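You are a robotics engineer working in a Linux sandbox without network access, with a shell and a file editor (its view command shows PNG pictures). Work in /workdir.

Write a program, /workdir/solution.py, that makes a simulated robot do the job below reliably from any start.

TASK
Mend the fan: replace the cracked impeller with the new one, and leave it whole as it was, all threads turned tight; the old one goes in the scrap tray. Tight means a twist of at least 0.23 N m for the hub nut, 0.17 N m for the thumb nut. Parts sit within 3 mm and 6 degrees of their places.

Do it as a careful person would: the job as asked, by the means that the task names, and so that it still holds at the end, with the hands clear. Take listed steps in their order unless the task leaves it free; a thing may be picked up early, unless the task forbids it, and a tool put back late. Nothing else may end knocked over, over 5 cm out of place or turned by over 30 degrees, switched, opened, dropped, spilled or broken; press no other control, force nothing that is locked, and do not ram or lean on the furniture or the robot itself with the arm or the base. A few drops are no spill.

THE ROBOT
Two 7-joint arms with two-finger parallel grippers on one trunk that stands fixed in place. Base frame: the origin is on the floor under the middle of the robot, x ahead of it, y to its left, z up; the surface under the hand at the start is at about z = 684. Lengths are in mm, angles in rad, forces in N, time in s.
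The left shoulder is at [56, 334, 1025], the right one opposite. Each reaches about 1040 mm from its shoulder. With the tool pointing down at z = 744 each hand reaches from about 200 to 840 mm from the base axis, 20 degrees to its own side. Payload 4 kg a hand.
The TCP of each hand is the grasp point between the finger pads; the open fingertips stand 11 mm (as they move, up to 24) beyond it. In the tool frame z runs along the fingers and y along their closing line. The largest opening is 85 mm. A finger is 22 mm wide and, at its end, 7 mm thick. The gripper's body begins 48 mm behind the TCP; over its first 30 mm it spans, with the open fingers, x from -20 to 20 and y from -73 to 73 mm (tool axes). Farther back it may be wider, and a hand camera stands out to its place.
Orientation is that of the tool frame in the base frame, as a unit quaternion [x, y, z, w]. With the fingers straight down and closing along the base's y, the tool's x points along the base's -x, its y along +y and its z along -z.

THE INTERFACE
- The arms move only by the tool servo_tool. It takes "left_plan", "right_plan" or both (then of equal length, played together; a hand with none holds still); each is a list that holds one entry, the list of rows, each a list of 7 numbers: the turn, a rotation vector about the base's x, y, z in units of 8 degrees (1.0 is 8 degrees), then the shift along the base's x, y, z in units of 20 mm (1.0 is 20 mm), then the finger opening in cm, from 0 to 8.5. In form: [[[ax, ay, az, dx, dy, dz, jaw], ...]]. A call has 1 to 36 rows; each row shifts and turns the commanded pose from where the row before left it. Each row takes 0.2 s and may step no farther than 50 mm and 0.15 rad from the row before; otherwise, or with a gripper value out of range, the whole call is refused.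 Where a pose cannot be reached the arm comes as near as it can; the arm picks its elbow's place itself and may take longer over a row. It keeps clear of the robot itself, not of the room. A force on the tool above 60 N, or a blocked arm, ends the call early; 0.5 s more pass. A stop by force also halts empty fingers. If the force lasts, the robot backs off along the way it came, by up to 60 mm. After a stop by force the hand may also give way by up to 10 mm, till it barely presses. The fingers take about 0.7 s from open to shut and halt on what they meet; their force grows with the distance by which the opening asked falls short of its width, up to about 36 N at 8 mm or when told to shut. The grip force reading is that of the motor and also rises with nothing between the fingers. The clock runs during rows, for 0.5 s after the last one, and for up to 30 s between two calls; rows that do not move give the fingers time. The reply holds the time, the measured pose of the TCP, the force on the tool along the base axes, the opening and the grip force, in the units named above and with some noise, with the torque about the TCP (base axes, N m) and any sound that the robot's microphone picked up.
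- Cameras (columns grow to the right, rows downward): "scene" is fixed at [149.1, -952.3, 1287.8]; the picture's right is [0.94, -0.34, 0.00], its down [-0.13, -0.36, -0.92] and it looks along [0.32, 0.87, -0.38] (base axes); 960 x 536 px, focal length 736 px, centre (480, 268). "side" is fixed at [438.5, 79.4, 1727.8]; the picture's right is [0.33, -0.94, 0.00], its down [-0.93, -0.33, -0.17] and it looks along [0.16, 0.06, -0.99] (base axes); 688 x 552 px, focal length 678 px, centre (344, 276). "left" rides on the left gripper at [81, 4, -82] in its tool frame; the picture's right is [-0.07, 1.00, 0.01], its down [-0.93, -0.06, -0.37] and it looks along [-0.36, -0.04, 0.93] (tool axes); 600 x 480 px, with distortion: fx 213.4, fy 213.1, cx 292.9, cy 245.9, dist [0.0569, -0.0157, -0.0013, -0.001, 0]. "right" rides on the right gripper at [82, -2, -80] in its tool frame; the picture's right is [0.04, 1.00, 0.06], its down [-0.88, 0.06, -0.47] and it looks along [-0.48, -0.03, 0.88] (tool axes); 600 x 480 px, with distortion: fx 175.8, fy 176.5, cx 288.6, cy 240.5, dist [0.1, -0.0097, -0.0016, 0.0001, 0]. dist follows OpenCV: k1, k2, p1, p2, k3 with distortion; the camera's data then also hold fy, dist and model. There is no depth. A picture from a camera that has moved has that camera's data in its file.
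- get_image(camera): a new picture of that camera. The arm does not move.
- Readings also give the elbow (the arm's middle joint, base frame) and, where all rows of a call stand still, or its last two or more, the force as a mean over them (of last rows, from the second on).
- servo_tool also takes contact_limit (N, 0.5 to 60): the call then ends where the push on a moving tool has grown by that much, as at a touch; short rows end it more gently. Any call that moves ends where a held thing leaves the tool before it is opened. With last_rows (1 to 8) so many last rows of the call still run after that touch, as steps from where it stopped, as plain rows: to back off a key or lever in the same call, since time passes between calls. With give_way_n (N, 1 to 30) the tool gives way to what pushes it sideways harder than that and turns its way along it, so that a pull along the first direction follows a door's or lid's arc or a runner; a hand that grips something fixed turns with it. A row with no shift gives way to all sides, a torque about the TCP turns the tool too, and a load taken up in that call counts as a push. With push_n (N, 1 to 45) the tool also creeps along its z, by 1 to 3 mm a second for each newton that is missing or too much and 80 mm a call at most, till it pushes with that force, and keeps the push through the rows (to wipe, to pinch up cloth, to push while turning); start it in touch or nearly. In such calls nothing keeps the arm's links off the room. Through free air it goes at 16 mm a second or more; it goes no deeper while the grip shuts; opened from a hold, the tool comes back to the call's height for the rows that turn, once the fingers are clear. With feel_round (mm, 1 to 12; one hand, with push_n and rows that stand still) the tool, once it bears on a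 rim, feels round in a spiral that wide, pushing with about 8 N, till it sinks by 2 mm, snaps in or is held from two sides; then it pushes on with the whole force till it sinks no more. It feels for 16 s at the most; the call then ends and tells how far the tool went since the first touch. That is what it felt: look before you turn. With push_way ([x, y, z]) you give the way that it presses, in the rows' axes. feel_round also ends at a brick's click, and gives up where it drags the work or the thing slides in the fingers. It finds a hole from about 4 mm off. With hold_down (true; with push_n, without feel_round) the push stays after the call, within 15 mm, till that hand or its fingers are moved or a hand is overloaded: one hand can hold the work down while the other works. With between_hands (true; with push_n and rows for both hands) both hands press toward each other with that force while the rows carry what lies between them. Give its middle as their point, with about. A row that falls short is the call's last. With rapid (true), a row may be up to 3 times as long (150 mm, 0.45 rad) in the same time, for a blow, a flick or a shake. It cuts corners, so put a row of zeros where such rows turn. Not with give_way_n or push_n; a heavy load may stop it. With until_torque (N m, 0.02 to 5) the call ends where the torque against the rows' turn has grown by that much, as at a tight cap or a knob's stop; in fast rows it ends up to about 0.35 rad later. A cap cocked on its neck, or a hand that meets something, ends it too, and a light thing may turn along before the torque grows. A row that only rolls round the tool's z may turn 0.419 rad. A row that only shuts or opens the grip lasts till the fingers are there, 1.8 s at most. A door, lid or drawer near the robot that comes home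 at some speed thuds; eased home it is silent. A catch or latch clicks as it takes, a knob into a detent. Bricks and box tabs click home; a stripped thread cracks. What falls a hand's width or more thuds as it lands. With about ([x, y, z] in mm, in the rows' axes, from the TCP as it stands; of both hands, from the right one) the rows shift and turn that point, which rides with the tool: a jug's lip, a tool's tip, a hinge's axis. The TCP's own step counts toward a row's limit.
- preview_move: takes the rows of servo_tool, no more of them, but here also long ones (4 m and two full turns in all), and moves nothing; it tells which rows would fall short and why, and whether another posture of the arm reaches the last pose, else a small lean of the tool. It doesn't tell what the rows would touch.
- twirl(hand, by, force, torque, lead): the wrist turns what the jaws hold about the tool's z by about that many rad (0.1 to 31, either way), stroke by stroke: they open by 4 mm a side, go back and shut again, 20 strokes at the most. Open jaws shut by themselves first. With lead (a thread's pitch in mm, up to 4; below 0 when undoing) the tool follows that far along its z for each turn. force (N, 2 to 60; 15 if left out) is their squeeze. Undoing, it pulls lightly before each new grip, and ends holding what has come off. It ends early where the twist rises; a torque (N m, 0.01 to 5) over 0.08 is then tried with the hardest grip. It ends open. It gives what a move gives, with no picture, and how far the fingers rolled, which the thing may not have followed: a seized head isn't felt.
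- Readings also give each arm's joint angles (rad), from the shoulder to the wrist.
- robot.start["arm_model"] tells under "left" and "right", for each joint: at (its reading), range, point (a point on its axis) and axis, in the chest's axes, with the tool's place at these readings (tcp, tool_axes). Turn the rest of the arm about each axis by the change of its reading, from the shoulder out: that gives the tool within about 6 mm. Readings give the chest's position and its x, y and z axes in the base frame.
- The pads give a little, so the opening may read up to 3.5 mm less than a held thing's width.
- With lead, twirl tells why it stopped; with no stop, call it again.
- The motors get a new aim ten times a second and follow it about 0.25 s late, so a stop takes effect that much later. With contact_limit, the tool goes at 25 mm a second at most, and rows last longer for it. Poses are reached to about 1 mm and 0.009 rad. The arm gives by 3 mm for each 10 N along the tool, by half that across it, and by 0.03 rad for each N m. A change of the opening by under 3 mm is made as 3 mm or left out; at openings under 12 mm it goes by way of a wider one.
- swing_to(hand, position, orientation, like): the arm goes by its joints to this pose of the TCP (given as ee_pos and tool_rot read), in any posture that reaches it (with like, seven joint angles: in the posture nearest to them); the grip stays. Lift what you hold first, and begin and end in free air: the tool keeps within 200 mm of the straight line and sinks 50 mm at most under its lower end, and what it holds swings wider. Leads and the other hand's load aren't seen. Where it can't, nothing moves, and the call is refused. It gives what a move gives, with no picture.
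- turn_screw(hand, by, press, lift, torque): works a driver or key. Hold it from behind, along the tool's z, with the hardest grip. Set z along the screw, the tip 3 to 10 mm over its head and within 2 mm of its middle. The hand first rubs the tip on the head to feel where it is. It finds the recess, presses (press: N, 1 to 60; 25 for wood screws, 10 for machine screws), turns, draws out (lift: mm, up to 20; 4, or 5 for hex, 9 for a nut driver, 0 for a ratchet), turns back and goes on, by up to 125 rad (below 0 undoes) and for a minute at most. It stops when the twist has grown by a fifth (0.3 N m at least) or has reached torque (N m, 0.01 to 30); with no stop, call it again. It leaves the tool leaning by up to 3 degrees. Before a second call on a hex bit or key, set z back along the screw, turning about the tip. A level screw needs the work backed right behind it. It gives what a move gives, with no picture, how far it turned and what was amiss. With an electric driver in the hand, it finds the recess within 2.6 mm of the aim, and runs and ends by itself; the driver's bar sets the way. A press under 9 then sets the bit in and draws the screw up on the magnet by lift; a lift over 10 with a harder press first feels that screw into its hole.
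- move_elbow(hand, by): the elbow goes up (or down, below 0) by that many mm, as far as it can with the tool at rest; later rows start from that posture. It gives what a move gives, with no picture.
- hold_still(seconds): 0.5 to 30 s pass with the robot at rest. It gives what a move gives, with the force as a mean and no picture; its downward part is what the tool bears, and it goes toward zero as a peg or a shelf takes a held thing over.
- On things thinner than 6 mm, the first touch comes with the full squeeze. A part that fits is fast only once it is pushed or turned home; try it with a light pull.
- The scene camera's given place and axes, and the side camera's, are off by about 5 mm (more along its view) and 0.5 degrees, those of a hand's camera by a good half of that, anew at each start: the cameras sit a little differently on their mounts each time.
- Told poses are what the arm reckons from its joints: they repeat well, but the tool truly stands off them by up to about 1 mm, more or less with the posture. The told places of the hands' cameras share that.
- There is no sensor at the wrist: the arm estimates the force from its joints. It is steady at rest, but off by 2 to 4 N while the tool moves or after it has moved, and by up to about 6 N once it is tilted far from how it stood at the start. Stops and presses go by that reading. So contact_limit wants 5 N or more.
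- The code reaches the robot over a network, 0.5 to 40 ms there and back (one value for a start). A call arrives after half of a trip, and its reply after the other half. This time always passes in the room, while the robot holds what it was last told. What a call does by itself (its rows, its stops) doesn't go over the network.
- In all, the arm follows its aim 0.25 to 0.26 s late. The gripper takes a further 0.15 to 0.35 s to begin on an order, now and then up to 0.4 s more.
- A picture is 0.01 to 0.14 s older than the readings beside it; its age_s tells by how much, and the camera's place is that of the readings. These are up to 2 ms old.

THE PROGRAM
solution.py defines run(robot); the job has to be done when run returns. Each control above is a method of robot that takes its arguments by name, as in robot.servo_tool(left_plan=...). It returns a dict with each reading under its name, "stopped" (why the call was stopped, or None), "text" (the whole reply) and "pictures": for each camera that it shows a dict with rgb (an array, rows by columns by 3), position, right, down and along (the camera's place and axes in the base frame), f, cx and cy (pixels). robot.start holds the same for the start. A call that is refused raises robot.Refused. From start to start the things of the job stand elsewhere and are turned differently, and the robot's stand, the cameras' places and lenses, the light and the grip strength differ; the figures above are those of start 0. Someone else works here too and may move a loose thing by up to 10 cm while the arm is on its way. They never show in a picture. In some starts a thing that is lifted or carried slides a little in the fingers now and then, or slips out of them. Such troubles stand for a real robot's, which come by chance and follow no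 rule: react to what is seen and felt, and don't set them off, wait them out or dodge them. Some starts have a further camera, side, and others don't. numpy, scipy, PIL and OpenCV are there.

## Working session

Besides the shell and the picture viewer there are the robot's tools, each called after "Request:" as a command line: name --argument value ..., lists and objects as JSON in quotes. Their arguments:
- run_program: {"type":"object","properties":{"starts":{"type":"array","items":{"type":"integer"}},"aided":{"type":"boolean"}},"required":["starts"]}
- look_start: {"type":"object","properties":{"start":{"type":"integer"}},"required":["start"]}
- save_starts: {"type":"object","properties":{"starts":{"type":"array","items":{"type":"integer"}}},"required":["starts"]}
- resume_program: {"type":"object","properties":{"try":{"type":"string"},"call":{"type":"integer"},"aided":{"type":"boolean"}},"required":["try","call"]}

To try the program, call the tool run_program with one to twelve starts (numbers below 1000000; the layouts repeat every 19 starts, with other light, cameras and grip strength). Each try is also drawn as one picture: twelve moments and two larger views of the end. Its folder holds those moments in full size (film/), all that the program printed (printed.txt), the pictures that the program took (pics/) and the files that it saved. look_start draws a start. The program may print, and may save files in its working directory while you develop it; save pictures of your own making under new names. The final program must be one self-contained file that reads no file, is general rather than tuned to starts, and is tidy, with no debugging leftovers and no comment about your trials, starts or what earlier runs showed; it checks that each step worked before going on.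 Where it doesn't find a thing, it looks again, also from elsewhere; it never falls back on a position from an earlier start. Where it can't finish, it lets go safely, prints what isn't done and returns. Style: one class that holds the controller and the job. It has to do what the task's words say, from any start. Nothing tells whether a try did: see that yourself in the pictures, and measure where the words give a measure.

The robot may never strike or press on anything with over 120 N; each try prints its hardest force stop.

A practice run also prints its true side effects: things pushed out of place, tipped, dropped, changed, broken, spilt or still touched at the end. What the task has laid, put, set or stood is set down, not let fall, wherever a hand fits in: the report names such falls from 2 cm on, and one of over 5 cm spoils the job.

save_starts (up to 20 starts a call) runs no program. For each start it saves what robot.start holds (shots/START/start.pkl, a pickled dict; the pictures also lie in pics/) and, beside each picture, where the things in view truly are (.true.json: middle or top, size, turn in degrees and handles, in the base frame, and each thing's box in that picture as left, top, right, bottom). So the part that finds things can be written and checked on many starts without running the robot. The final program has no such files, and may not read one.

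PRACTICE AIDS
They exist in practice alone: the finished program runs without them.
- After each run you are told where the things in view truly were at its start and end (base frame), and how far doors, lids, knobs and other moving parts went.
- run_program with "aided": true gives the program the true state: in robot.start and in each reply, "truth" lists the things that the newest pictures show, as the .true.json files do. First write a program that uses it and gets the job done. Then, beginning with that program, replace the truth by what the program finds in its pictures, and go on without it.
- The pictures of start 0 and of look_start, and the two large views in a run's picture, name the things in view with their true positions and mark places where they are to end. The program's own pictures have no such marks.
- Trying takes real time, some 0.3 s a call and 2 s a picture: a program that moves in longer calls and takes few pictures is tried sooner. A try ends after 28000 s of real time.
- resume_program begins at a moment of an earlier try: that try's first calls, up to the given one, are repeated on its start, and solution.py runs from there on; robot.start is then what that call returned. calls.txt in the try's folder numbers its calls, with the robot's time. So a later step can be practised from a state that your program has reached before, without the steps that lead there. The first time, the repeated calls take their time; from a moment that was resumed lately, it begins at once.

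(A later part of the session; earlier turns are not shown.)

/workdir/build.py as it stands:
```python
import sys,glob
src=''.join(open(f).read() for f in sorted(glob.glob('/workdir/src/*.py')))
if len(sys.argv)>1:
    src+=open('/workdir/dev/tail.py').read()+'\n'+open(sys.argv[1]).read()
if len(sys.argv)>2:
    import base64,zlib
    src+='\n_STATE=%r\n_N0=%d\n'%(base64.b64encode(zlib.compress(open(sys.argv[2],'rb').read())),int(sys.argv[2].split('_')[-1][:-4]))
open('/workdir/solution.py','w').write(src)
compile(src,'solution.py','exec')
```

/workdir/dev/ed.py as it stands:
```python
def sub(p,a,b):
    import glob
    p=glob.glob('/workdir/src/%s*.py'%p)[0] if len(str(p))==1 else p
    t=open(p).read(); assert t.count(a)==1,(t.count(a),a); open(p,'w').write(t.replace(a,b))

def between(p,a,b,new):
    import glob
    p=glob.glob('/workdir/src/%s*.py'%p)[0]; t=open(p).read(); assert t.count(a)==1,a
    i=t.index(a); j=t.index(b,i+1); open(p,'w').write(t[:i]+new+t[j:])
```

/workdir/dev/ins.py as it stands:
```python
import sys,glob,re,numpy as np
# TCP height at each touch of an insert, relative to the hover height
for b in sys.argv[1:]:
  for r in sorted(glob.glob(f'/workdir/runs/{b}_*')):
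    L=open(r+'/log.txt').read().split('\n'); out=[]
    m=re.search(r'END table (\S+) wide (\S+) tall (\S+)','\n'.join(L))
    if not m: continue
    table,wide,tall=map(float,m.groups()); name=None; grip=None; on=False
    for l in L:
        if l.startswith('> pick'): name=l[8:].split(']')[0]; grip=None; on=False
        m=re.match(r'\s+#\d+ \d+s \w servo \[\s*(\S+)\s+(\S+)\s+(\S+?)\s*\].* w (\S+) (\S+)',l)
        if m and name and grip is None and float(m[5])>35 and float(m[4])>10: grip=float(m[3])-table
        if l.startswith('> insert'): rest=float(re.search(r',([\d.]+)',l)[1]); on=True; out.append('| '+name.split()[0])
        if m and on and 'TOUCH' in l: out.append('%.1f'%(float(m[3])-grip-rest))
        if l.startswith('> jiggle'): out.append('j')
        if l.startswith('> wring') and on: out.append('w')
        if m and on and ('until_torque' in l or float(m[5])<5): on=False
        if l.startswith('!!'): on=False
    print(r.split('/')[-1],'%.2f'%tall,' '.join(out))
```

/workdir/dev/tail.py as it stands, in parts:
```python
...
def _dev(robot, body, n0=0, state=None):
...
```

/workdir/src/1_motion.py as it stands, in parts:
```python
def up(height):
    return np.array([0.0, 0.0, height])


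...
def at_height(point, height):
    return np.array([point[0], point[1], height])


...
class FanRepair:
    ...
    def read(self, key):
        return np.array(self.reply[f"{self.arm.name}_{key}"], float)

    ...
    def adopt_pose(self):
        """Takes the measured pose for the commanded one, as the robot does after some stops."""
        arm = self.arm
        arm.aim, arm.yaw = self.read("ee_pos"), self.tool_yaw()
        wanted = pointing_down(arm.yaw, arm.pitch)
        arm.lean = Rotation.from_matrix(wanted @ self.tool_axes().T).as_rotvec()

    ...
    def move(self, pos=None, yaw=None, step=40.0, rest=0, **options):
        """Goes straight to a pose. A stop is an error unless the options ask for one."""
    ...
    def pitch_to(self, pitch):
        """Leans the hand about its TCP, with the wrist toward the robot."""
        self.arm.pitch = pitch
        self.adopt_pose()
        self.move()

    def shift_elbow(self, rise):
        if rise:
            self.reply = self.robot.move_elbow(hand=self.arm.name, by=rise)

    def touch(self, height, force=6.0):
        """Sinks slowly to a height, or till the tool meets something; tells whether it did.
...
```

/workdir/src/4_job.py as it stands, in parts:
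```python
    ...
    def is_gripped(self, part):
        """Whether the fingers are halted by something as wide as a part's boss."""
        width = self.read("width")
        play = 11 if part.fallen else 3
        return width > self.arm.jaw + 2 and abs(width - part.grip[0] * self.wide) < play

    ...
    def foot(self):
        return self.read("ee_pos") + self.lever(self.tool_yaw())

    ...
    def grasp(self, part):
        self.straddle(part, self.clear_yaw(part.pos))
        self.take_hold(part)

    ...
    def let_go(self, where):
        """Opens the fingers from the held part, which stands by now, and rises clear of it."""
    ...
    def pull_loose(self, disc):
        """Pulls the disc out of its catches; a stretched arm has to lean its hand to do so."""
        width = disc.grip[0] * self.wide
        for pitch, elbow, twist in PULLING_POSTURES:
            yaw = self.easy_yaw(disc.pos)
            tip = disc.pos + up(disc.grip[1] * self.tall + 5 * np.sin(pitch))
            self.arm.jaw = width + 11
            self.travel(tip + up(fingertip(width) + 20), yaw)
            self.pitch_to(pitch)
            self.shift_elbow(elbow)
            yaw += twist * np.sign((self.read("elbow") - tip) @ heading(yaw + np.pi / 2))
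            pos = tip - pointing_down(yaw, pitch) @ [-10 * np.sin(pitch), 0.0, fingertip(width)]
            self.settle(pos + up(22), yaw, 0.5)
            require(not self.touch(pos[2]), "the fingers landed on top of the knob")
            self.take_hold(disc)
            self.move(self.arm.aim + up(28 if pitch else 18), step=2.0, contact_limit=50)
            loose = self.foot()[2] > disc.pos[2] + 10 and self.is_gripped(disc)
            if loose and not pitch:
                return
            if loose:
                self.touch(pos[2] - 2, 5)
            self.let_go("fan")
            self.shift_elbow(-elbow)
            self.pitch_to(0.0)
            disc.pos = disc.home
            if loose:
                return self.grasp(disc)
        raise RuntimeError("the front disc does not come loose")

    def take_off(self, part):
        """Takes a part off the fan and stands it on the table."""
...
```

```bash
cd /workdir; grep "CMP front disc" runs/026_*/log.txt; python3 dev/ins.py 026
```

```text
runs/026_start101/log.txt:  CMP front disc [ 469.  -204.1  699.2] err [-0.   0.9 -0.8] yaw -114.2 -115.0 tilt 0
runs/026_start105/log.txt:  CMP front disc [520.5 104.4 653.5] err [ 0.5 -0.6 -0.5] yaw -76.0 -76.0 tilt 0
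runs/026_start108/log.txt:  CMP front disc [ 600.6 -207.2  619.4] err [ 0.6  0.8 -0.6] yaw -110.1 -110.0 tilt 0
runs/026_start110/log.txt:  CMP front disc [424.3 -47.4 653.8] err [ 0.3  0.6 -0.2] yaw -107.4 -107.0 tilt 0
runs/026_start54/log.txt:  CMP front disc [437.2  52.3 690.1] err [0.2 0.3 0.1] yaw -109.8 -110.0 tilt 0
runs/026_start61/log.txt:  CMP front disc [638.  228.  803.1] err [-0.   0.   0.1] yaw -65.8 -65.0 tilt 0
runs/026_start63/log.txt:  CMP front disc [ 468.4 -204.   699.3] err [-0.6 -0.  -0.7] yaw -115.1 -115.0 tilt 0
runs/026_start78/log.txt:  CMP front disc [ 328.1 -130.1  826.3] err [ 0.1 -0.1  0.3] yaw -113.9 -115.0 tilt 0
runs/026_start94/log.txt:  CMP front disc [356.2  76.2 657.1] err [0.2 0.2 0.1] yaw -69.5 -70.0 tilt 0
runs/026_start97/log.txt:  CMP front disc [ 322.9 -132.2  825.9] err [-0.1 -0.2 -0.1] yaw -115.1 -115.0 tilt 0
026_start101 0.93 | new 0.3 0.3 | hub -0.2 -0.2 | guard 0.2 0.2 | thumb -3.2 | thumb -0.4 -0.4 | front
026_start105 0.90 | new 16.1 16.1 w 2.7 2.7 w | hub 0.1 -0.0 | guard 0.2 -0.0 | thumb 0.1 0.1 | thumb -0.2 -0.2 | front
026_start108 0.93 | new 13.6 13.6 w -0.3 -0.3 | hub -1.0 -1.0 | guard -0.0 -0.0 | thumb -1.4 -1.4 | thumb 3.3 -1.1 -1.1 | front
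026_start110 0.98 | new -0.1 -0.1 | hub -1.7 -1.7 | guard -0.3 -0.3 | thumb -1.7 -1.7 | thumb -1.5 -1.5 | front 9.5 8.9 j 8.6 8.7 j 8.0 8.2 j 7.0 7.0 j 6.1 6.1 j 5.0 5.4 j 2.9 -3.9
026_start113 0.95 | new 18.1 18.1 w 9.8 9.8 w 0.0 0.0 | hub -1.4 -1.4 | guard 0.3 0.2 | thumb -1.2 -1.3 | thumb -1.0 -1.1
026_start42 1.21 
026_start54 0.95 | new 3.6 3.6 w w | hub 1.8 1.8 j -1.2 -1.3 | guard -0.2 -0.2 | thumb -1.2 -1.2 | thumb -1.4 -1.4 | front
026_start61 1.21 | new 0.6 0.6 | hub -0.9 -0.9 | guard 0.1 0.2 | thumb -1.2 -1.2 | thumb -1.3 -1.3 | front -2.8
026_start63 0.93 | new 19.7 19.7 w 13.7 13.7 w 6.8 6.8 w | hub -0.2 -0.2 | guard -0.0 -0.0 | thumb -0.4 -0.4 | thumb -0.2 -0.2 | front
026_start78 1.09 | new 10.0 10.0 w -0.1 0.0 | hub 0.3 0.3 | guard 0.1 0.2 | thumb -0.0 -0.3 | thumb 0.5 0.5 | front
026_start94 0.94 | new 0.3 0.3 | hub -0.7 -0.7 | guard 0.1 0.1 | thumb -1.1 -1.1 | thumb -0.9 -0.9 | front -2.8 -2.8
026_start97 1.09 | new 0.2 0.2 | hub 0.3 0.3 | guard 0.3 0.4 | thumb 0.1 0.1 | thumb 0.0 0.0 | front
```

```bash
cd /workdir; ls runs/026_start42; ls dev; sed -n 60,75p runs/026_start42/calls.txt | cut -c1-200; grep -h -B2 -A1 "heard: pop" runs/02[126]_*/log.txt | cut -c1-150 | grep -v "HEARD\|HELD\|^--" | head -80
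```

```text
calls.txt
film
film.png
log.txt
pics
printed.txt
solution.py
state_044.pkl
state_088.pkl
state_102.pkl
state_117.pkl
state_134.pkl
views.pkl
around.py
base0.py
ed.py
held.py
ins.py
lg.py
off.py
pr.py
t_disc.py
tail.py
truth.py
vk.py
x_all.py
x_imp.py
x_pull.py
x_slip.py
x_stock.py
x_t.py
60 108.2 s servo_tool
61 109.1 s servo_tool
62 109.9 s servo_tool
63 110.6 s servo_tool
64 111.3 s servo_tool
65 114.3 s servo_tool
66 115.1 s servo_tool
67 117.9 s servo_tool
68 119.2 s servo_tool
69 122.5 s servo_tool
70 123.9 s servo_tool
71 125.0 s servo_tool
72 127.9 s servo_tool
73 128.6 s servo_tool
74 129.4 s servo_tool
75 130.2 s servo_tool
      #52 92s r servo [559.2 -66.3 846.2] yaw -152.1 F [-0.2  0.5 -0.7] Mz -0.05 w 37.5 0.0 j7 -0.033 {'contact_limit': 6.0} 
      #53 94s r servo [559.3 -66.5 846.3] yaw -152.1 F [ 0.   0.  -0.3] Mz -0.12 w 26.0 62.3 j7 -0.033  
      #54 96s r servo [559.7 -65.7 863.7] yaw -152.1 F [ 0.3  1.5 -4. ] Mz -0.25 w 26.0 61.8 j7 -0.033 {'contact_limit': 50} heard: pop
      #52 92s r servo [520.8 -95.3 778.1] yaw -153.2 F [2.2 0.3 0.4] Mz 0.06 w 36.9 0.2 j7 -0.398 {'contact_limit': 6.0} 
      #53 94s r servo [520.7 -95.4 778.1] yaw -153.2 F [2.1 0.  0.8] Mz 0.1 w 25.5 79.7 j7 -0.398  
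      #54 96s r servo [521.  -95.7 795.8] yaw -153.2 F [ 0.7  0.7 -2.5] Mz 0.11 w 25.5 80.0 j7 -0.384 {'contact_limit': 50} heard: pop
      #52 93s l servo [646.5 120.  812.3] yaw 160.0 F [ 0.8  0.4 -0.5] Mz 0.07 w 38.0 0.1 j7 -0.079 {'contact_limit': 6.0} 
      #53 95s l servo [646.6 120.  813.1] yaw 160.0 F [1.3 1.1 0.4] Mz 0.02 w 26.5 52.8 j7 -0.079  
      #54 97s l servo [647.1 119.9 830. ] yaw 160.0 F [-0.5  1.4 -3. ] Mz 0.0 w 26.5 52.3 j7 -0.075 {'contact_limit': 50} heard: pop
      #67 116s l servo [630.8   7.9 963.3] yaw 150.4 F [ 1.5  0.  -0.6] Mz -0.11 w 29.3 81.5 j7 0.051  
      #68 119s l servo [631.1   7.8 963.6] yaw 150.4 F [  5.8  -3.2 -26.1] Mz -0.14 w 29.3 82.2 j7 0.045 {'contact_limit': 50} 
      #69 120s l servo [630.5   7.3 964.6] yaw 150.5 F [ 2.4  0.5 -0.3] Mz -0.34 w 40.3 0.1 j7 0.051  heard: pop
      #68 125s r servo [ 670.8 -136.3  941.7] yaw -162.2 F [ 0.4 -0.2  0. ] Mz -0.01 w 40.8 0.0 j7 0.007 {'contact_limit': 6.0} 
      #69 126s r servo [ 670.7 -135.8  941.9] yaw -162.8 F [-0.1  0.9  0.3] Mz 0.06 w 29.2 76.9 j7 -0.002  
      #70 128s r servo [ 671.1 -136.   959.9] yaw -162.8 F [-0.5  0.4 -0.2] Mz -0.19 w 29.2 76.9 j7 -0.002 {'contact_limit': 50} heard: pop
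      #55 100s l servo [570.8  52.6 954.4] yaw 151.2 F [ 1.5 -1.1  1.4] Mz 0.09 w 39.6 0.1 j7 -0.017 {'contact_limit': 6.0} 
      #56 101s l servo [570.6  52.4 954.5] yaw 151.6 F [ 1.3 -0.7  1.7] Mz 0.02 w 28.4 88.0 j7 -0.026  
      #57 104s l servo [571.4  52.3 973.1] yaw 151.6 F [ 0.9 -2.1  1.1] Mz -0.04 w 28.4 87.7 j7 -0.024 {'contact_limit': 50} heard: pop
      #52 96s l servo [615.   35.5 819.6] yaw 151.8 F [0.8 0.6 0.4] Mz 0.2 w 38.1 0.1 j7 -0.115 {'contact_limit': 6.0} 
      #53 97s l servo [615.1  35.6 819.7] yaw 151.8 F [0.5 0.8 0.5] Mz 0.19 w 26.0 95.1 j7 -0.113  
      #54 100s l servo [614.3  35.6 837.4] yaw 151.8 F [-2.  -1.1 -0.7] Mz 0.04 w 26.0 95.4 j7 -0.112 {'contact_limit': 50} heard: pop
      #64 115s l servo [630.6   8.2 962.5] yaw 150.4 F [-0.6 -1.6  1.1] Mz 0.15 w 29.1 93.3 j7 -0.021  
      #65 118s l servo [630.8   8.2 962.8] yaw 150.3 F [  6.9  -7.3 -25. ] Mz 0.15 w 29.1 93.7 j7 -0.019 {'contact_limit': 50} 
      #66 119s l servo [629.6   7.6 963.7] yaw 150.2 F [-0.3 -2.6  0.3] Mz 0.1 w 40.3 0.0 j7 -0.024  heard: pop
      #50 92s r servo [628.8 -54.2 825.3] yaw -154.5 F [0.2 0.6 0.7] Mz -0.19 w 37.4 0.1 j7 -0.262 {'contact_limit': 6.0} 
      #51 94s r servo [628.4 -53.7 826.5] yaw -154.5 F [-1.2  1.6  0.4] Mz 0.01 w 25.9 63.7 j7 -0.26  
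      #52 96s r servo [629.4 -54.9 844.1] yaw -154.5 F [ 0.5  0.5 -0.9] Mz -0.25 w 25.9 63.2 j7 -0.251 {'contact_limit': 50} heard: pop
      #53 97s r servo [ 671.6 -137.1  941. ] yaw -162.4 F [-0.6  1.2  2.3] Mz 0.02 w 41.3 0.1 j7 0.012 {'contact_limit': 6.0} 
      #54 98s r servo [ 671.3 -136.6  941.9] yaw -162.4 F [-1.   2.8  2.4] Mz 0.02 w 29.3 67.6 j7 0.014  
      #55 100s r servo [ 671.9 -137.4  960. ] yaw -162.4 F [-0.7  2.7 -2.2] Mz -0.03 w 29.3 67.5 j7 0.012 {'contact_limit': 50} heard: pop
      #53 94s l servo [599.8  -0.8 745.3] yaw 148.6 F [ 1.6 -0.2  1.7] Mz 0.07 w 38.9 0.1 j7 -0.192 {'contact_limit': 6.0} 
      #54 95s l servo [600.2  -0.3 745.4] yaw 148.6 F [1.8 0.9 1.9] Mz 0.01 w 26.8 61.1 j7 -0.192  
      #55 97s l servo [600.2  -0.4 762.5] yaw 148.6 F [-0.3 -0.6  1.1] Mz -0.06 w 26.8 61.2 j7 -0.187 {'contact_limit': 50} heard: pop
      #50 91s l servo [570.4  92.9 874.8] yaw 154.9 F [-0.2  0.5  0.6] Mz 0.0 w 39.2 0.1 j7 -0.152 {'contact_limit': 6.0} 
      #51 92s l servo [570.4  92.9 874.9] yaw 155.4 F [-0.6  0.   0.8] Mz -0.18 w 27.7 40.0 j7 -0.159  
      #52 95s l servo [570.7  93.4 893.1] yaw 155.4 F [-1.2 -0.3  0.2] Mz -0.02 w 27.7 39.4 j7 -0.152 {'contact_limit': 50} heard: pop
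      #67 117s l servo [630.7   8.3 961.5] yaw 150.4 F [0.8 0.1 1. ] Mz -0.24 w 29.3 81.7 j7 0.059  
      #68 120s l servo [630.7   7.9 961.9] yaw 150.3 F [  9.   -4.8 -25.3] Mz -0.22 w 29.3 82.0 j7 0.052 {'contact_limit': 50} 
      #69 122s l servo [631.    8.3 962.3] yaw 150.4 F [ 0.7 -0.3 -0.5] Mz -0.15 w 40.3 0.0 j7 0.059  heard: pop
      #54 97s l servo [615.4  36.3 819.3] yaw 151.9 F [-1.4 -1.   1.1] Mz 0.29 w 38.1 0.0 j7 -0.098 {'contact_limit': 6.0} 
      #55 98s l servo [615.1  35.8 819.5] yaw 151.8 F [-1.9 -2.4  1.7] Mz 0.03 w 26.0 95.3 j7 -0.098  
      #56 101s l servo [615.1  35.7 837.6] yaw 151.9 F [-0.3 -1.  -0.8] Mz 0.12 w 26.0 95.6 j7 -0.094 {'contact_limit': 50} heard: pop
      #66 115s l servo [630.8   7.9 963.1] yaw 150.8 F [-0.6 -1.2  0.2] Mz 0.2 w 29.1 93.6 j7 -0.021  
      #67 118s l servo [631.1   7.8 963.4] yaw 150.7 F [  6.5  -6.6 -25.5] Mz 0.2 w 29.1 93.3 j7 -0.019 {'contact_limit': 50} 
      #68 120s l servo [631.3   8.  965. ] yaw 150.7 F [-0.5 -3.   0.5] Mz 0.26 w 40.3 0.0 j7 -0.021  heard: pop
      #50 92s r servo [628.5 -54.  826. ] yaw -154.3 F [0.  0.2 0.4] Mz -0.08 w 37.4 0.2 j7 -0.269 {'contact_limit': 6.0} 
      #51 93s r servo [628.3 -53.7 826.1] yaw -154.3 F [0.  1.5 0.5] Mz -0.07 w 25.9 63.6 j7 -0.269  
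      #52 96s r servo [628.4 -53.8 844.3] yaw -154.3 F [-0.9  0.7 -0.9] Mz -0.13 w 25.9 63.7 j7 -0.272 {'contact_limit': 50} heard: pop
      #52 90s l servo [516.6   3.  776.2] yaw 144.4 F [-0.5  1.6 -0.2] Mz 0.26 w 38.1 0.0 j7 -0.18 {'contact_limit': 6.0} 
      #53 91s l servo [516.9   3.5 776.4] yaw 144.4 F [0.4 2.8 0. ] Mz 0.18 w 25.7 92.8 j7 -0.18  
      #54 93s l servo [516.3   2.7 794.1] yaw 144.4 F [-0.4  1.3 -2.1] Mz -0.02 w 25.9 92.4 j7 -0.175 {'contact_limit': 50} heard: pop
      #52 90s l servo [536.4  29.6 971.5] yaw 147.7 F [ 0.8 -0.7  0.5] Mz 0.2 w 42.0 0.2 j7 -0.031 {'contact_limit': 6.0} 
      #53 92s l servo [536.5  29.9 971.8] yaw 147.7 F [ 1.2 -0.1  1.4] Mz 0.18 w 29.5 51.3 j7 -0.031  
      #54 95s l servo [536.6  29.7 989.1] yaw 147.7 F [ 1.9 -0.5 -0.7] Mz -0.03 w 29.5 50.5 j7 -0.03 {'contact_limit': 50} heard: pop
      #57 99s r servo [ 556.3 -147.3 1002.2] yaw -160.0 F [ 0.5  1.7 -0.5] Mz -0.04 w 40.0 0.0 j7 -0.051 {'contact_limit': 6.0} 
      #58 100s r servo [ 556.5 -147.8 1002.3] yaw -160.0 F [ 1.7 -0.2  0.6] Mz -0.05 w 28.8 47.0 j7 -0.051  
      #59 103s r servo [ 556.2 -147.4 1020.4] yaw -160.0 F [0.8 0.6 0.2] Mz 0.02 w 28.8 46.7 j7 -0.049 {'contact_limit': 50} heard: pop
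      #53 94s l servo [549.7  87.8 899.6] yaw 153.5 F [-1.   1.1  1.5] Mz -0.01 w 40.5 0.0 j7 -0.143 {'contact_limit': 6.0} 
      #54 95s l servo [549.6  87.8 899.7] yaw 153.5 F [-1.2  1.1  1.5] Mz 0.04 w 29.2 85.3 j7 -0.143  
      #55 97s l servo [549.7  88.  917.6] yaw 153.5 F [-0.6  0.  -1.5] Mz -0.23 w 29.2 85.2 j7 -0.138 {'contact_limit': 50} heard: pop
      #52 96s r servo [571.  -92.2 861. ] yaw -154.8 F [ 1.  -1.2 -0.4] Mz -0.1 w 39.2 0.1 j7 -0.223 {'contact_limit': 6.0} 
      #53 97s r servo [570.8 -91.8 861.1] yaw -154.8 F [-0.1  0.2  0.2] Mz -0.11 w 28.0 70.2 j7 -0.223  
      #54 100s r servo [571.1 -91.9 879. ] yaw -154.9 F [ 1.   0.3 -2.7] Mz -0.05 w 28.0 70.5 j7 -0.229 {'contact_limit': 50} heard: pop
      #51 97s r servo [563.6 -95.8 883.8] yaw -155.2 F [ 0.9 -0.2  1. ] Mz 0.14 w 37.7 0.0 j7 -0.267 {'contact_limit': 6.0} 
      #52 98s r servo [563.6 -95.8 884. ] yaw -155.2 F [ 0.8 -0.4  1.2] Mz 0.15 w 25.6 75.6 j7 -0.267  
      #53 100s r servo [562.9 -96.  901.4] yaw -155.2 F [ 1.3  0.3 -1.5] Mz 0.05 w 25.6 75.3 j7 -0.258 {'contact_limit': 50} heard: pop
      #53 92s l servo [543.8  87.2 946. ] yaw 153.4 F [-0.5  1.1  1.4] Mz 0.34 w 40.0 0.0 j7 -0.042 {'contact_limit': 6.0} 
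      #54 93s l servo [543.8  87.1 946.2] yaw 153.4 F [-0.2  1.   1.8] Mz 0.37 w 28.1 48.8 j7 -0.042  
      #55 95s l servo [544.   87.3 964.3] yaw 153.4 F [ 0.   0.5 -0.1] Mz 0.25 w 28.1 48.8 j7 -0.04 {'contact_limit': 50} heard: pop
      #55 92s r servo [ 459.1 -129.8  784.8] yaw -153.7 F [ 1.4 -0.4 -0.7] Mz 0.07 w 39.2 0.0 j7 -0.272 {'contact_limit': 6.0} 
      #56 93s r servo [ 459.3 -130.6  785. ] yaw -153.8 F [ 1.7 -0.4 -0.8] Mz -0.01 w 27.2 36.0 j7 -0.272  
      #57 95s r servo [ 458.7 -130.   803.4] yaw -153.8 F [ 1.2  1.4 -0.6] Mz -0.21 w 27.2 36.1 j7 -0.258 {'contact_limit': 50} heard: pop
      #55 100s r servo [630.2 -53.4 825.7] yaw -153.9 F [  8.2   5.7 -19.5] Mz -0.17 w 26.0 51.5 j7 -0.106 {'contact_limit': 50} 
      #56 101s r servo [630.5 -53.6 825.1] yaw -153.9 F [-2.6 -0.9  0.5] Mz -0.18 w 38.0 0.0 j7 -0.11  heard: pop
      #52 91s r servo [520.4 -94.9 776.7] yaw -152.9 F [0.2 2.  2.4] Mz 0.13 w 37.6 0.1 j7 -0.375 {'contact_limit': 6.0} 
      #53 93s r servo [520.6 -95.3 777. ] yaw -152.9 F [-0.7  1.2  2.3] Mz 0.14 w 25.6 80.9 j7 -0.375  
      #54 95s r servo [520.2 -95.3 795.4] yaw -152.8 F [ 0.4  0.7 -0.9] Mz -0.06 w 25.6 80.5 j7 -0.363 {'contact_limit': 50} heard: pop
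      #53 93s r servo [601.4  -0.7 745.3] yaw -148.8 F [-0.4  0.4 -0.1] Mz 0.19 w 38.4 0.2 j7 -0.185 {'contact_limit': 6.0} 
      #54 95s r servo [601.3  -0.8 746.5] yaw -148.3 F [-0.3 -0.3 -0.1] Mz 0.17 w 26.4 38.2 j7 -0.178  
      #55 97s r servo [600.8  -1.1 764.1] yaw -148.3 F [-0.1 -0.1 -1.6] Mz 0.0 w 26.4 37.2 j7 -0.175 {'contact_limit': 50} heard: pop
```

```bash
cd /workdir; cat dev/x_pull.py; cat > dev/x_t.py <<'EOF'
def run(robot):
    def body(J):
        J.arm = J.arms[0]; J.arm.pitch = 0.65; J.adopt_pose(); J.arm.lean[:] = 0; J.arm.jaw = 0.0
        J.move(rest=4)
        J.move(rest=4)
        for k in range(7):
            J.move(J.arm.aim - up(4), step=4.0)
    _dev(robot, body, 69, _STATE)
EOF
python3 build.py dev/x_t.py runs/026_start42/state_044.pkl
```

```text
def run(robot):
    def body(J):
        J.arm=J.arms[1]; J.arm.jaw=0.0; J.arm.lean=np.zeros(3)
        def show(t): print(t,J.read('ee_pos'),J.read('ft_force'),J.reply['right_moment'],'pop' in J.reply['text']); return 'pop' in J.reply['text']
        J.move(J.arm.aim+up(12),rest=1); show('up')
        y=J.arm.yaw
        for nm,ax in (('about radial',heading(y)),('about tang',heading(y+np.pi/2)),('z',up(1))):
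            for a in (.08,-.16,.08):
                J.play([(ax*a/3,up(0))]*3)
                if show(nm+str(a)): return
        for nm,ax in (('radial',heading(y)),('tang',heading(y+np.pi/2))):
            for a in (6,-12,6):
                J.play([(up(0),ax*a/3)]*3)
                if show(nm+str(a)): return
    _dev(robot, body, 44)
```

Request:
resume_program --try "026_start42" --call 69 --aided true

```text
start 42: the program ran to its end; ended at 131 s after 9 calls; force stops 0; side effects: fan disc is still touched; picture: runs/027_start42/film.png
truly, at the start (base frame, mm): new impeller middle [436.0, 120.0, 818.0], turned -145.0 degrees; finger guard middle [639.0, 3.0, 900.0], turned -84.0 degrees; hub nut middle [639.0, 3.0, 891.0], turned -84.0 degrees; thumb nut middle [631.0, 74.0, 891.0], turned -84.0 degrees; thumb nut middle [646.0, -68.0, 891.0], turned -84.0 degrees; front disc middle [639.0, 3.0, 908.0], turned -84.0 degrees; cracked impeller middle [640.0, 3.0, 867.0], turned -84.0 degrees; scrap tray top [684.0, -240.0, 808.0], turned -89.0 degrees; scrap tray middle [684.0, -240.0, 820.0], turned -89.0 degrees
truly, at the end (base frame, mm): new impeller middle [436.0, 120.0, 818.0], turned -145.0 degrees; finger guard middle [639.0, 3.0, 900.0], turned -84.0 degrees; hub nut middle [639.0, 3.0, 891.0], turned -84.0 degrees; thumb nut middle [631.0, 74.0, 891.0], turned -84.0 degrees; thumb nut middle [646.0, -68.0, 891.0], turned -84.0 degrees; front disc middle [639.0, 3.0, 908.0], turned -84.0 degrees; cracked impeller middle [640.0, 3.0, 867.0], turned -84.0 degrees; scrap tray top [684.0, -240.0, 808.0], turned -89.0 degrees; leaflet middle [911.0, 35.0, 953.0], turned -89.0 degrees; scrap tray middle [684.0,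 -240.0, 820.0], turned -89.0 degrees
```

```bash
cd /workdir; cut -c1-170 runs/027_start42/log.txt
```

```text
      #70 124s l servo [630.8   7.8 963.4] yaw 150.6 F [  4.6  -3.2 -25.1] Mz -0.1 w 29.3 81.8 j7 0.066  
      #71 126s l servo [630.8   7.7 963.4] yaw 150.6 F [  4.5  -3.2 -24.9] Mz -0.09 w 29.3 82.0 j7 0.066  
      #72 126s l servo [630.8   7.7 963.4] yaw 150.6 F [  4.2  -3.  -24.3] Mz -0.09 w 29.3 81.7 j7 0.065  
      #73 127s l servo [630.8   7.7 963.4] yaw 150.6 F [  4.   -2.9 -24. ] Mz -0.08 w 29.3 81.5 j7 0.065  
      #74 128s l servo [630.8   7.8 963.4] yaw 150.6 F [  3.7  -2.7 -23.5] Mz -0.11 w 29.3 81.7 j7 0.065  
      #75 128s l servo [630.8   7.8 963.4] yaw 150.6 F [  2.4  -2.3 -19.4] Mz -0.06 w 29.3 81.6 j7 0.065  
      #76 129s l servo [630.8   7.8 963.4] yaw 150.6 F [  1.   -1.5 -14.6] Mz -0.09 w 29.3 81.6 j7 0.066  
      #77 130s l servo [630.7   7.8 963.4] yaw 150.7 F [-0.1 -1.  -9.9] Mz -0.11 w 29.3 81.7 j7 0.066  
      #78 131s l servo [630.7   7.8 963.3] yaw 150.5 F [-1.4 -0.1 -0.2] Mz -0.09 w 29.3 81.8 j7 0.068  
END table 802.9370621035954 wide 1.0840863077586091 tall 1.2078337330135893 fan [638.8   3.5 802.9] trim [[-0.49, 0.13, 1.53, 0.24, -0.42, 0.61], [0.0, 0.0, 0.0, 0.0, 0.0
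```

```bash
cd /workdir; cat > dev/x_t.py <<'EOF'
def run(robot):
    def body(J):
        J.arm = J.arms[0]; J.arm.pitch = 0.65; J.adopt_pose(); J.arm.lean[:] = 0; J.arm.jaw = 0.0
        J.move(J.arm.aim - up(27.7), rest=3)
        J.move(rest=2)
    _dev(robot, body, 69, _STATE)
EOF
python3 build.py dev/x_t.py runs/026_start42/state_044.pkl
```

```text
(no output)
```

Request:
resume_program --try "026_start42" --call 69 --aided true

```text
start 42: the program ran to its end; ended at 125 s after 2 calls; force stops 0; side effects: fan disc is still touched; picture: runs/028_start42/film.png
truly, at the start (base frame, mm): new impeller middle [436.0, 120.0, 818.0], turned -145.0 degrees; finger guard middle [639.0, 3.0, 900.0], turned -84.0 degrees; hub nut middle [639.0, 3.0, 891.0], turned -84.0 degrees; thumb nut middle [631.0, 74.0, 891.0], turned -84.0 degrees; thumb nut middle [646.0, -68.0, 891.0], turned -84.0 degrees; front disc middle [639.0, 3.0, 908.0], turned -84.0 degrees; cracked impeller middle [640.0, 3.0, 867.0], turned -84.0 degrees; scrap tray top [684.0, -240.0, 808.0], turned -89.0 degrees; scrap tray middle [684.0, -240.0, 820.0], turned -89.0 degrees
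truly, at the end (base frame, mm): new impeller middle [436.0, 120.0, 818.0], turned -145.0 degrees; finger guard middle [639.0, 3.0, 900.0], turned -84.0 degrees; hub nut middle [639.0, 3.0, 891.0], turned -84.0 degrees; thumb nut middle [646.0, -68.0, 891.0], turned -84.0 degrees; front disc middle [639.0, 3.0, 908.0], turned -84.0 degrees; cracked impeller middle [640.0, 3.0, 867.0], turned -84.0 degrees; scrap tray top [684.0, -240.0, 808.0], turned -89.0 degrees; leaflet middle [911.0, 35.0, 953.0], turned -89.0 degrees; scrap tray middle [684.0, -240.0, 820.0], turned -89.0 degrees
```

```bash
cd /workdir; cut -c1-170 runs/028_start42/log.txt
```

```text
      #70 124s l servo [630.7   7.8 963.3] yaw 150.5 F [-1.9  0.7 -0.1] Mz -0.06 w 29.3 81.8 j7 0.068  
      #71 125s l servo [630.7   7.8 963.3] yaw 150.6 F [-2.3  0.9 -0.1] Mz -0.03 w 29.3 82.2 j7 0.068  
END table 802.9370621035954 wide 1.0840863077586091 tall 1.2078337330135893 fan [638.8   3.5 802.9] trim [[-0.49, 0.13, 1.53, 0.24, -0.42, 0.61], [0.0, 0.0, 0.0, 0.0, 0.0
```

```bash
cd /workdir; cat > /tmp/e.py <<'EOF'
exec(open('/workdir/dev/ed.py').read())
sub(4,'''                self.touch(pos[2] - 2, 5)
            self.let_go("fan")
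''','''                self.touch(pos[2] - 2, 5)
            self.move(at_height(self.arm.aim, self.read("ee_pos")[2]), step=10.0)
            self.let_go("fan")
''')
EOF
python3 /tmp/e.py; cat > dev/x_t.py <<'EOF'
def run(robot):
    def body(J):
        J.take_off(J.disc)
    _dev(robot, body, _N0, _STATE)
EOF
python3 build.py dev/x_t.py runs/026_start42/state_044.pkl
```

```text
(no output)
```

Request:
resume_program --try "026_start42" --call 44 --aided true

```text
start 42: the program ran to its end; ended at 193 s after 65 calls; force stops 0; side effects: the hand isn't clear of fan disc; picture: runs/029_start42/film.png
truly, at the start (base frame, mm): new impeller middle [436.0, 120.0, 818.0], turned -145.0 degrees; finger guard middle [639.0, 3.0, 900.0], turned -84.0 degrees; hub nut middle [639.0, 3.0, 891.0], turned -84.0 degrees; thumb nut middle [631.0, 74.0, 891.0], turned -84.0 degrees; thumb nut middle [646.0, -68.0, 891.0], turned -84.0 degrees; front disc middle [639.0, 3.0, 908.0], turned -84.0 degrees; cracked impeller middle [640.0, 3.0, 867.0], turned -84.0 degrees; scrap tray top [684.0, -240.0, 808.0], turned -89.0 degrees; scrap tray middle [684.0, -240.0, 820.0], turned -89.0 degrees
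truly, at the end (base frame, mm): new impeller middle [436.0, 120.0, 818.0], turned -145.0 degrees; finger guard middle [639.0, 3.0, 900.0], turned -84.0 degrees; hub nut middle [639.0, 3.0, 891.0], turned -84.0 degrees; thumb nut middle [631.0, 74.0, 891.0], turned -84.0 degrees; thumb nut middle [646.0, -68.0, 891.0], turned -84.0 degrees; front disc middle [637.0, 227.0, 850.0], turned -65.0 degrees; cracked impeller middle [640.0, 3.0, 867.0], turned -84.0 degrees; scrap tray top [684.0, -240.0, 808.0], turned -89.0 degrees; leaflet middle [911.0, 35.0, 953.0], turned -89.0 degrees
```

```bash
cd /workdir; grep -v HELD runs/029_start42/log.txt | cut -c1-150 | tail -32
```

```text
      #80 140s l move_ [638.6   4.  982.9] yaw 150.4 F [ 2.  -1.1 -1.1] Mz -0.19 w 40.3 0.1 j7 1.243 {'by': -150} left hand out of reach, approached a
      #81 141s l servo [627.5   5.6 984.9] yaw 167.8 F [ 2.5  0.2 -1.4] Mz -0.3 w 40.3 0.0 j7 0.714  
      #82 144s l servo [627.3   5.8 960.9] yaw 167.7 F [ 1.5 -0.6 -1.5] Mz -0.17 w 40.3 0.2 j7 0.78 {'contact_limit': 6.0} 
      #83 145s l servo [627.2   5.9 961. ] yaw 167.7 F [ 1.3 -0.6 -1.3] Mz -0.14 w 29.6 82.0 j7 0.778  
      #84 148s l servo [627.8   5.7 989.4] yaw 167.7 F [ 1.2 -0.4 -2.8] Mz -0.04 w 29.6 81.2 j7 0.705 {'contact_limit': 50} 
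      #85 152s l servo [627.7   5.8 961. ] yaw 167.7 F [ 1.6 -0.9  1.3] Mz -0.21 w 29.6 81.8 j7 0.78 {'contact_limit': 5} 
      #86 152s l servo [627.6   5.8 961. ] yaw 167.7 F [ 1.8 -0.8  1.6] Mz -0.22 w 29.6 81.5 j7 0.78  
      #87 154s l servo [627.4   5.9 959.9] yaw 167.7 F [ 1.4 -0.7 -0.9] Mz -0.2 w 40.3 0.0 j7 0.784  
      #88 155s l servo [627.1   6.3 979.8] yaw 167.7 F [ 1.6 -0.8 -1.6] Mz -0.34 w 40.3 0.1 j7 0.733  
      #89 159s l move_ [627.1   5.6 980.2] yaw 167.7 F [ 0.4  0.1 -1.1] Mz -0.23 w 40.3 0.1 j7 -0.52 {'by': 150} left hand out of reach, approached as
      #90 163s l servo [627.    5.7 979.8] yaw 167.7 F [ 1.   2.1 -0.7] Mz 0.06 w 40.3 0.1 j7 -0.237  
      #91 164s l servo [627.    5.8 991.1] yaw 167.8 F [-0.3  1.1 -1.3] Mz -0.12 w 40.3 0.1 j7 -0.243  
      #92 165s l servo [638.6   3.7 991.5] yaw 150.9 F [-1.1  0.7  0.4] Mz -0.17 w 40.3 0.0 j7 0.035  
      #93 166s l servo [639.    3.9 982.4] yaw 150.8 F [-0.6  1.9 -0.2] Mz -0.02 w 40.3 0.0 j7 0.04  
      #94 166s l servo [639.    4.  982.3] yaw 150.9 F [-0.6  1.6 -0.4] Mz -0.03 w 40.3 0.1 j7 0.04  
      #95 167s l servo [638.3   2.8 982. ] yaw 150.3 F [ 0.1  0.8 -0.4] Mz -0.2 w 40.3 0.2 j7 0.049  
      #96 168s l servo [638.7   2.9 981.9] yaw 150.5 F [-0.5  1.  -0.1] Mz -0.13 w 40.3 0.0 j7 0.044  
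      #97 169s l servo [639.1   4.2 982.1] yaw 150.5 F [-0.9  1.6 -0.2] Mz -0.14 w 40.3 0.0 j7 0.049  
      #98 170s l servo [639.3   3.8 982.6] yaw 150.9 F [-1.3  1.7 -0.4] Mz -0.12 w 40.3 0.1 j7 0.038  
      #99 173s l servo [639.2   3.9 960.8] yaw 150.8 F [0.2 0.4 0.2] Mz -0.1 w 40.3 0.0 j7 0.045 {'contact_limit': 6.0} 
      #100 174s l servo [639.2   3.8 960.9] yaw 150.8 F [-0.2  0.5  0.4] Mz -0.1 w 28.7 81.4 j7 0.045  
      #101 176s l servo [639.1   3.6 979.8] yaw 150.9 F [-0.4  1.5 -3.3] Mz -0.11 w 28.7 81.4 j7 0.038 {'contact_limit': 12} 
> set_down [[636.  228.  802.9]]  #101
      #102 177s l servo [ 639.2    3.4 1001.9] yaw 150.9 F [-0.2  0.4 -0.7] Mz -0.07 w 28.7 81.7 j7 0.028  
      #103 178s l servo [ 625.4   10.8 1036.2] yaw 150.8 F [-0.4  1.8 -1.6] Mz -0.14 w 28.7 81.9 j7 0.028  
      #104 180s l servo [636.  227.7 964.5] yaw 150.8 F [ 1.7  1.  -0.9] Mz -0.11 w 28.7 82.0 j7 0.401  
      #105 181s l servo [636.8 228.1 964.6] yaw 169.9 F [-0.9  0.7 -1.9] Mz -0.04 w 28.7 81.6 j7 0.185  
      #106 189s l servo [637.  228.4 902.6] yaw 170.0 F [-0.6  1.1  1.1] Mz -0.06 w 28.7 81.7 j7 0.206 {'contact_limit': 6.0} TOUCH
      #107 190s l servo [637.3 227.9 902.6] yaw 170.1 F [-1.3  1.1  0. ] Mz -0.22 w 28.7 81.4 j7 0.202 {'contact_limit': 6.0} TOUCH
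      #108 192s l servo [636.5 228.2 902.6] yaw 170.0 F [-1.4  1.3  0.2] Mz -0.1 w 40.3 0.1 j7 0.204  
      #109 193s l servo [636.4 227.9 923.3] yaw 170.0 F [-1.6  1.6 -0.8] Mz -0.05 w 40.3 0.1 j7 0.195  
END table 802.9370621035954 wide 1.0840863077586091 tall 1.2078337330135893 fan [638.8   3.5 802.9] trim [[-0.49, 0.13, 1.53, 0.24, -0.42, 0.61], [0.0
```

```bash
cd /workdir; grep -v HELD runs/029_start42/log.txt | cut -c1-150 | sed -n 14,42p
```

```text
< checked_spot [636.  228.  802.9]
> pull_loose [front disc]  #48
      #49 92s l servo [636.8   2.5 991.7] yaw 150.5 F [-0.1  1.2 -0.5] Mz -0.09 w 40.3 0.0 j7 0.012  
      #50 93s l servo [636.7   2.4 980.6] yaw 150.6 F [-0.4  0.4  0.3] Mz -0.04 w 40.3 0.0 j7 0.012  
      #51 94s l servo [636.8   2.6 980.3] yaw 150.6 F [-0.3  0.4 -0.1] Mz -0.04 w 40.3 0.0 j7 0.012  
      #52 94s l servo [638.9   4.5 981.7] yaw 150.6 F [0.  0.1 0. ] Mz -0.07 w 40.3 0.1 j7 0.016  
      #53 95s l servo [638.9   2.5 981.5] yaw 150.6 F [ 0.2  0.7 -0.8] Mz -0.05 w 40.3 0.2 j7 0.012  
      #54 96s l servo [638.7   2.9 981.7] yaw 150.6 F [ 0.3  0.9 -0.7] Mz -0.08 w 40.3 0.0 j7 0.014  
      #55 97s l servo [639.    4.  981.9] yaw 150.6 F [-0.2  0.7 -0.4] Mz -0.04 w 40.3 0.1 j7 0.016  
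      #56 98s l servo [638.6   2.9 982.4] yaw 150.6 F [-0.3  1.1 -0.9] Mz -0.11 w 40.3 0.1 j7 0.014  
      #57 101s l servo [638.8   2.8 960.6] yaw 150.6 F [-0.9  0.8 -0.2] Mz -0.04 w 40.3 0.0 j7 0.016 {'contact_limit': 6.0} 
      #58 102s l servo [638.9   3.1 960.7] yaw 150.6 F [-0.8  1.8  0. ] Mz -0.06 w 29.3 81.4 j7 0.016  
      #59 105s l servo [639.    3.1 960.7] yaw 150.6 F [ -3.3   2.  -15.1] Mz 0.0 w 28.7 81.5 j7 0.016 {'contact_limit': 50} 
      #60 106s l servo [639.    3.1 960.7] yaw 150.6 F [-0.8  0.8 -0.5] Mz 0.0 w 28.7 81.7 j7 0.016  
      #61 107s l servo [638.9   3.1 960.6] yaw 150.6 F [-0.5  0.6 -0.9] Mz -0.04 w 40.3 0.0 j7 0.016  
      #62 108s l servo [639.    3.3 980.1] yaw 150.6 F [-1.2  1.2 -0.5] Mz -0.07 w 40.3 0.1 j7 0.014  
      #63 109s l servo [638.8   3.3 980.1] yaw 150.6 F [-0.8  1.6 -0.3] Mz -0.1 w 40.3 0.0 j7 0.014  
      #64 110s l servo [638.7   3.7 992. ] yaw 150.6 F [-0.8  1.3 -1.6] Mz 0.03 w 40.3 0.0 j7 0.012  
      #65 111s l servo [638.8   3.6 992.5] yaw 150.6 F [-0.9  1.3 -1.3] Mz 0.07 w 40.3 0.1 j7 0.012  
      #66 111s l servo [638.7   3.8 983.9] yaw 150.6 F [0.1 0.4 0. ] Mz 0.12 w 40.3 0.1 j7 0.014  
      #67 114s l servo [638.6   3.9 983.7] yaw 150.5 F [1. 0. 0.] Mz -0.2 w 40.3 0.0 j7 0.061  
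      #68 115s l servo [630.8   7.8 984.2] yaw 150.5 F [ 1.2 -0.2  0.3] Mz -0.29 w 40.3 0.0 j7 0.061  
      #69 118s l servo [630.2   7.5 961.9] yaw 150.5 F [ 1.1 -0.1 -0.3] Mz -0.16 w 40.3 0.1 j7 0.063 {'contact_limit': 6.0} 
      #70 119s l servo [630.3   8.  961.9] yaw 150.6 F [ 1.3  1.2 -0.3] Mz -0.12 w 29.3 82.2 j7 0.063  
      #71 122s l servo [630.5   7.9 962.1] yaw 150.6 F [  8.3  -4.4 -26.4] Mz -0.13 w 29.3 81.8 j7 0.058 {'contact_limit': 50} 
      #72 124s l servo [630.8   7.4 963.9] yaw 150.7 F [ 1.2 -1.3 -0.3] Mz -0.16 w 29.3 81.3 j7 0.063  heard: pop
  HEARD {'stopped': None, 'time_s': 123.7, 'heard': 'pop'}  pop
      #73 125s l servo [630.9   7.5 964. ] yaw 150.5 F [ 0.3 -0.9 -0.3] Mz -0.14 w 40.3 0.2 j7 0.065  
      #74 126s l servo [630.7   7.3 984.5] yaw 150.5 F [ 0.2  0.2 -1.7] Mz -0.28 w 40.3 0.1 j7 0.059  
```

```bash
cd /workdir; cat > /tmp/e.py <<'EOF'
exec(open('/workdir/dev/ed.py').read())
between(4,'''            loose = self.foot()[2] > disc.pos[2] + 10''','''        raise RuntimeError("the front disc does not come loose")''','''            self.move(rest=3)
            risen = self.foot()[2] > disc.pos[2] + 10 and self.is_gripped(disc)
            if risen and not pitch:
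                return
            if risen:
                self.touch(pos[2] - 2, 5)
            self.move(at_height(self.arm.aim, self.read("ee_pos")[2]), step=5.0)
            self.let_go("fan")
            self.shift_elbow(-elbow)
            self.pitch_to(0.0)
            if risen or "pop" in self.last_sound:
                return self.grasp(disc)
            disc.pos = disc.home
''')
EOF
python3 /tmp/e.py; python3 build.py dev/x_t.py runs/026_start42/state_044.pkl
```

```text
(no output)
```

Request:
resume_program --try "026_start42" --call 44 --aided true

```text
start 42: the program ran to its end; ended at 194 s after 66 calls; force stops 0; side effects: the hand isn't clear of fan disc; picture: runs/030_start42/film.png
truly, at the start (base frame, mm): new impeller middle [436.0, 120.0, 818.0], turned -145.0 degrees; finger guard middle [639.0, 3.0, 900.0], turned -84.0 degrees; hub nut middle [639.0, 3.0, 891.0], turned -84.0 degrees; thumb nut middle [631.0, 74.0, 891.0], turned -84.0 degrees; thumb nut middle [646.0, -68.0, 891.0], turned -84.0 degrees; front disc middle [639.0, 3.0, 908.0], turned -84.0 degrees; cracked impeller middle [640.0, 3.0, 867.0], turned -84.0 degrees; scrap tray top [684.0, -240.0, 808.0], turned -89.0 degrees; scrap tray middle [684.0, -240.0, 820.0], turned -89.0 degrees
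truly, at the end (base frame, mm): new impeller middle [436.0, 120.0, 818.0], turned -145.0 degrees; finger guard middle [639.0, 3.0, 900.0], turned -84.0 degrees; hub nut middle [639.0, 3.0, 891.0], turned -84.0 degrees; thumb nut middle [631.0, 74.0, 891.0], turned -84.0 degrees; thumb nut middle [646.0, -68.0, 891.0], turned -84.0 degrees; front disc middle [636.0, 227.0, 850.0], turned -65.0 degrees; cracked impeller middle [640.0, 3.0, 867.0], turned -84.0 degrees; scrap tray top [684.0, -240.0, 808.0], turned -89.0 degrees; leaflet middle [911.0, 35.0, 953.0], turned -89.0 degrees
```

```bash
cd /workdir; d=$(ls -d runs/*/ | sort | tail -1); echo $d; grep -v HELD $d/log.txt | cut -c1-150 | grep -A4 "'contact_limit': 50"
```

```text
runs/030_start42/
      #59 103s l servo [638.2   3.8 961.5] yaw 150.6 F [ -2.8   3.1 -15.6] Mz -0.05 w 29.3 81.7 j7 0.016 {'contact_limit': 50} 
      #60 104s l servo [638.2   3.7 961.5] yaw 150.6 F [ -2.1   2.7 -15.4] Mz -0.04 w 29.3 81.4 j7 0.014  
      #61 106s l servo [638.2   3.8 961.5] yaw 150.6 F [ 1.2  1.  -1. ] Mz -0.03 w 29.3 81.2 j7 0.014  
      #62 108s l servo [638.1   3.9 961.7] yaw 150.6 F [-0.6  1.4 -0.4] Mz -0.07 w 40.3 0.0 j7 0.017  
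      #63 108s l servo [638.4   3.9 981.3] yaw 150.6 F [-1.4  1.5 -1.1] Mz -0.21 w 40.3 0.1 j7 0.016  
--
      #72 123s l servo [630.8   8.  962. ] yaw 150.5 F [  3.9  -3.8 -26. ] Mz -0.06 w 29.3 81.3 j7 0.063 {'contact_limit': 50} 
      #73 124s l servo [630.9   7.9 962. ] yaw 150.6 F [  4.1  -4.  -25.8] Mz -0.08 w 29.3 81.9 j7 0.063  
      #74 126s l servo [630.7   8.  961.9] yaw 150.6 F [-3.9  0.6 -0.7] Mz -0.03 w 29.3 81.5 j7 0.066  
      #75 128s l servo [630.6   7.7 961. ] yaw 150.6 F [ 0.1  0.  -0.3] Mz -0.1 w 40.3 0.1 j7 0.07  
      #76 129s l servo [629.9   7.7 981.1] yaw 150.6 F [ 2.1 -0.3 -2.4] Mz -0.39 w 40.3 0.1 j7 0.063  
--
      #87 152s l servo [627.4   5.7 989.9] yaw 167.7 F [ 1.8 -0.9 -2.9] Mz -0.33 w 29.6 81.4 j7 0.703 {'contact_limit': 50} heard: pop
  HEARD {'stopped': None, 'time_s': 151.8, 'heard': 'pop'}  pop
      #88 153s l servo [627.4   5.8 989.5] yaw 167.7 F [ 1.8 -0.9 -2.9] Mz -0.35 w 29.6 82.6 j7 0.703  
      #89 156s l servo [627.7   6.2 976.7] yaw 167.8 F [ 2.2 -0.4 -1.3] Mz -0.31 w 29.6 81.4 j7 0.731 {'contact_limit': 5} TOUCH
      #90 158s l servo [627.7   5.6 962.7] yaw 167.8 F [ 0.7 -0.3  1.6] Mz -0.08 w 29.6 81.4 j7 0.771 {'contact_limit': 5} 
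```

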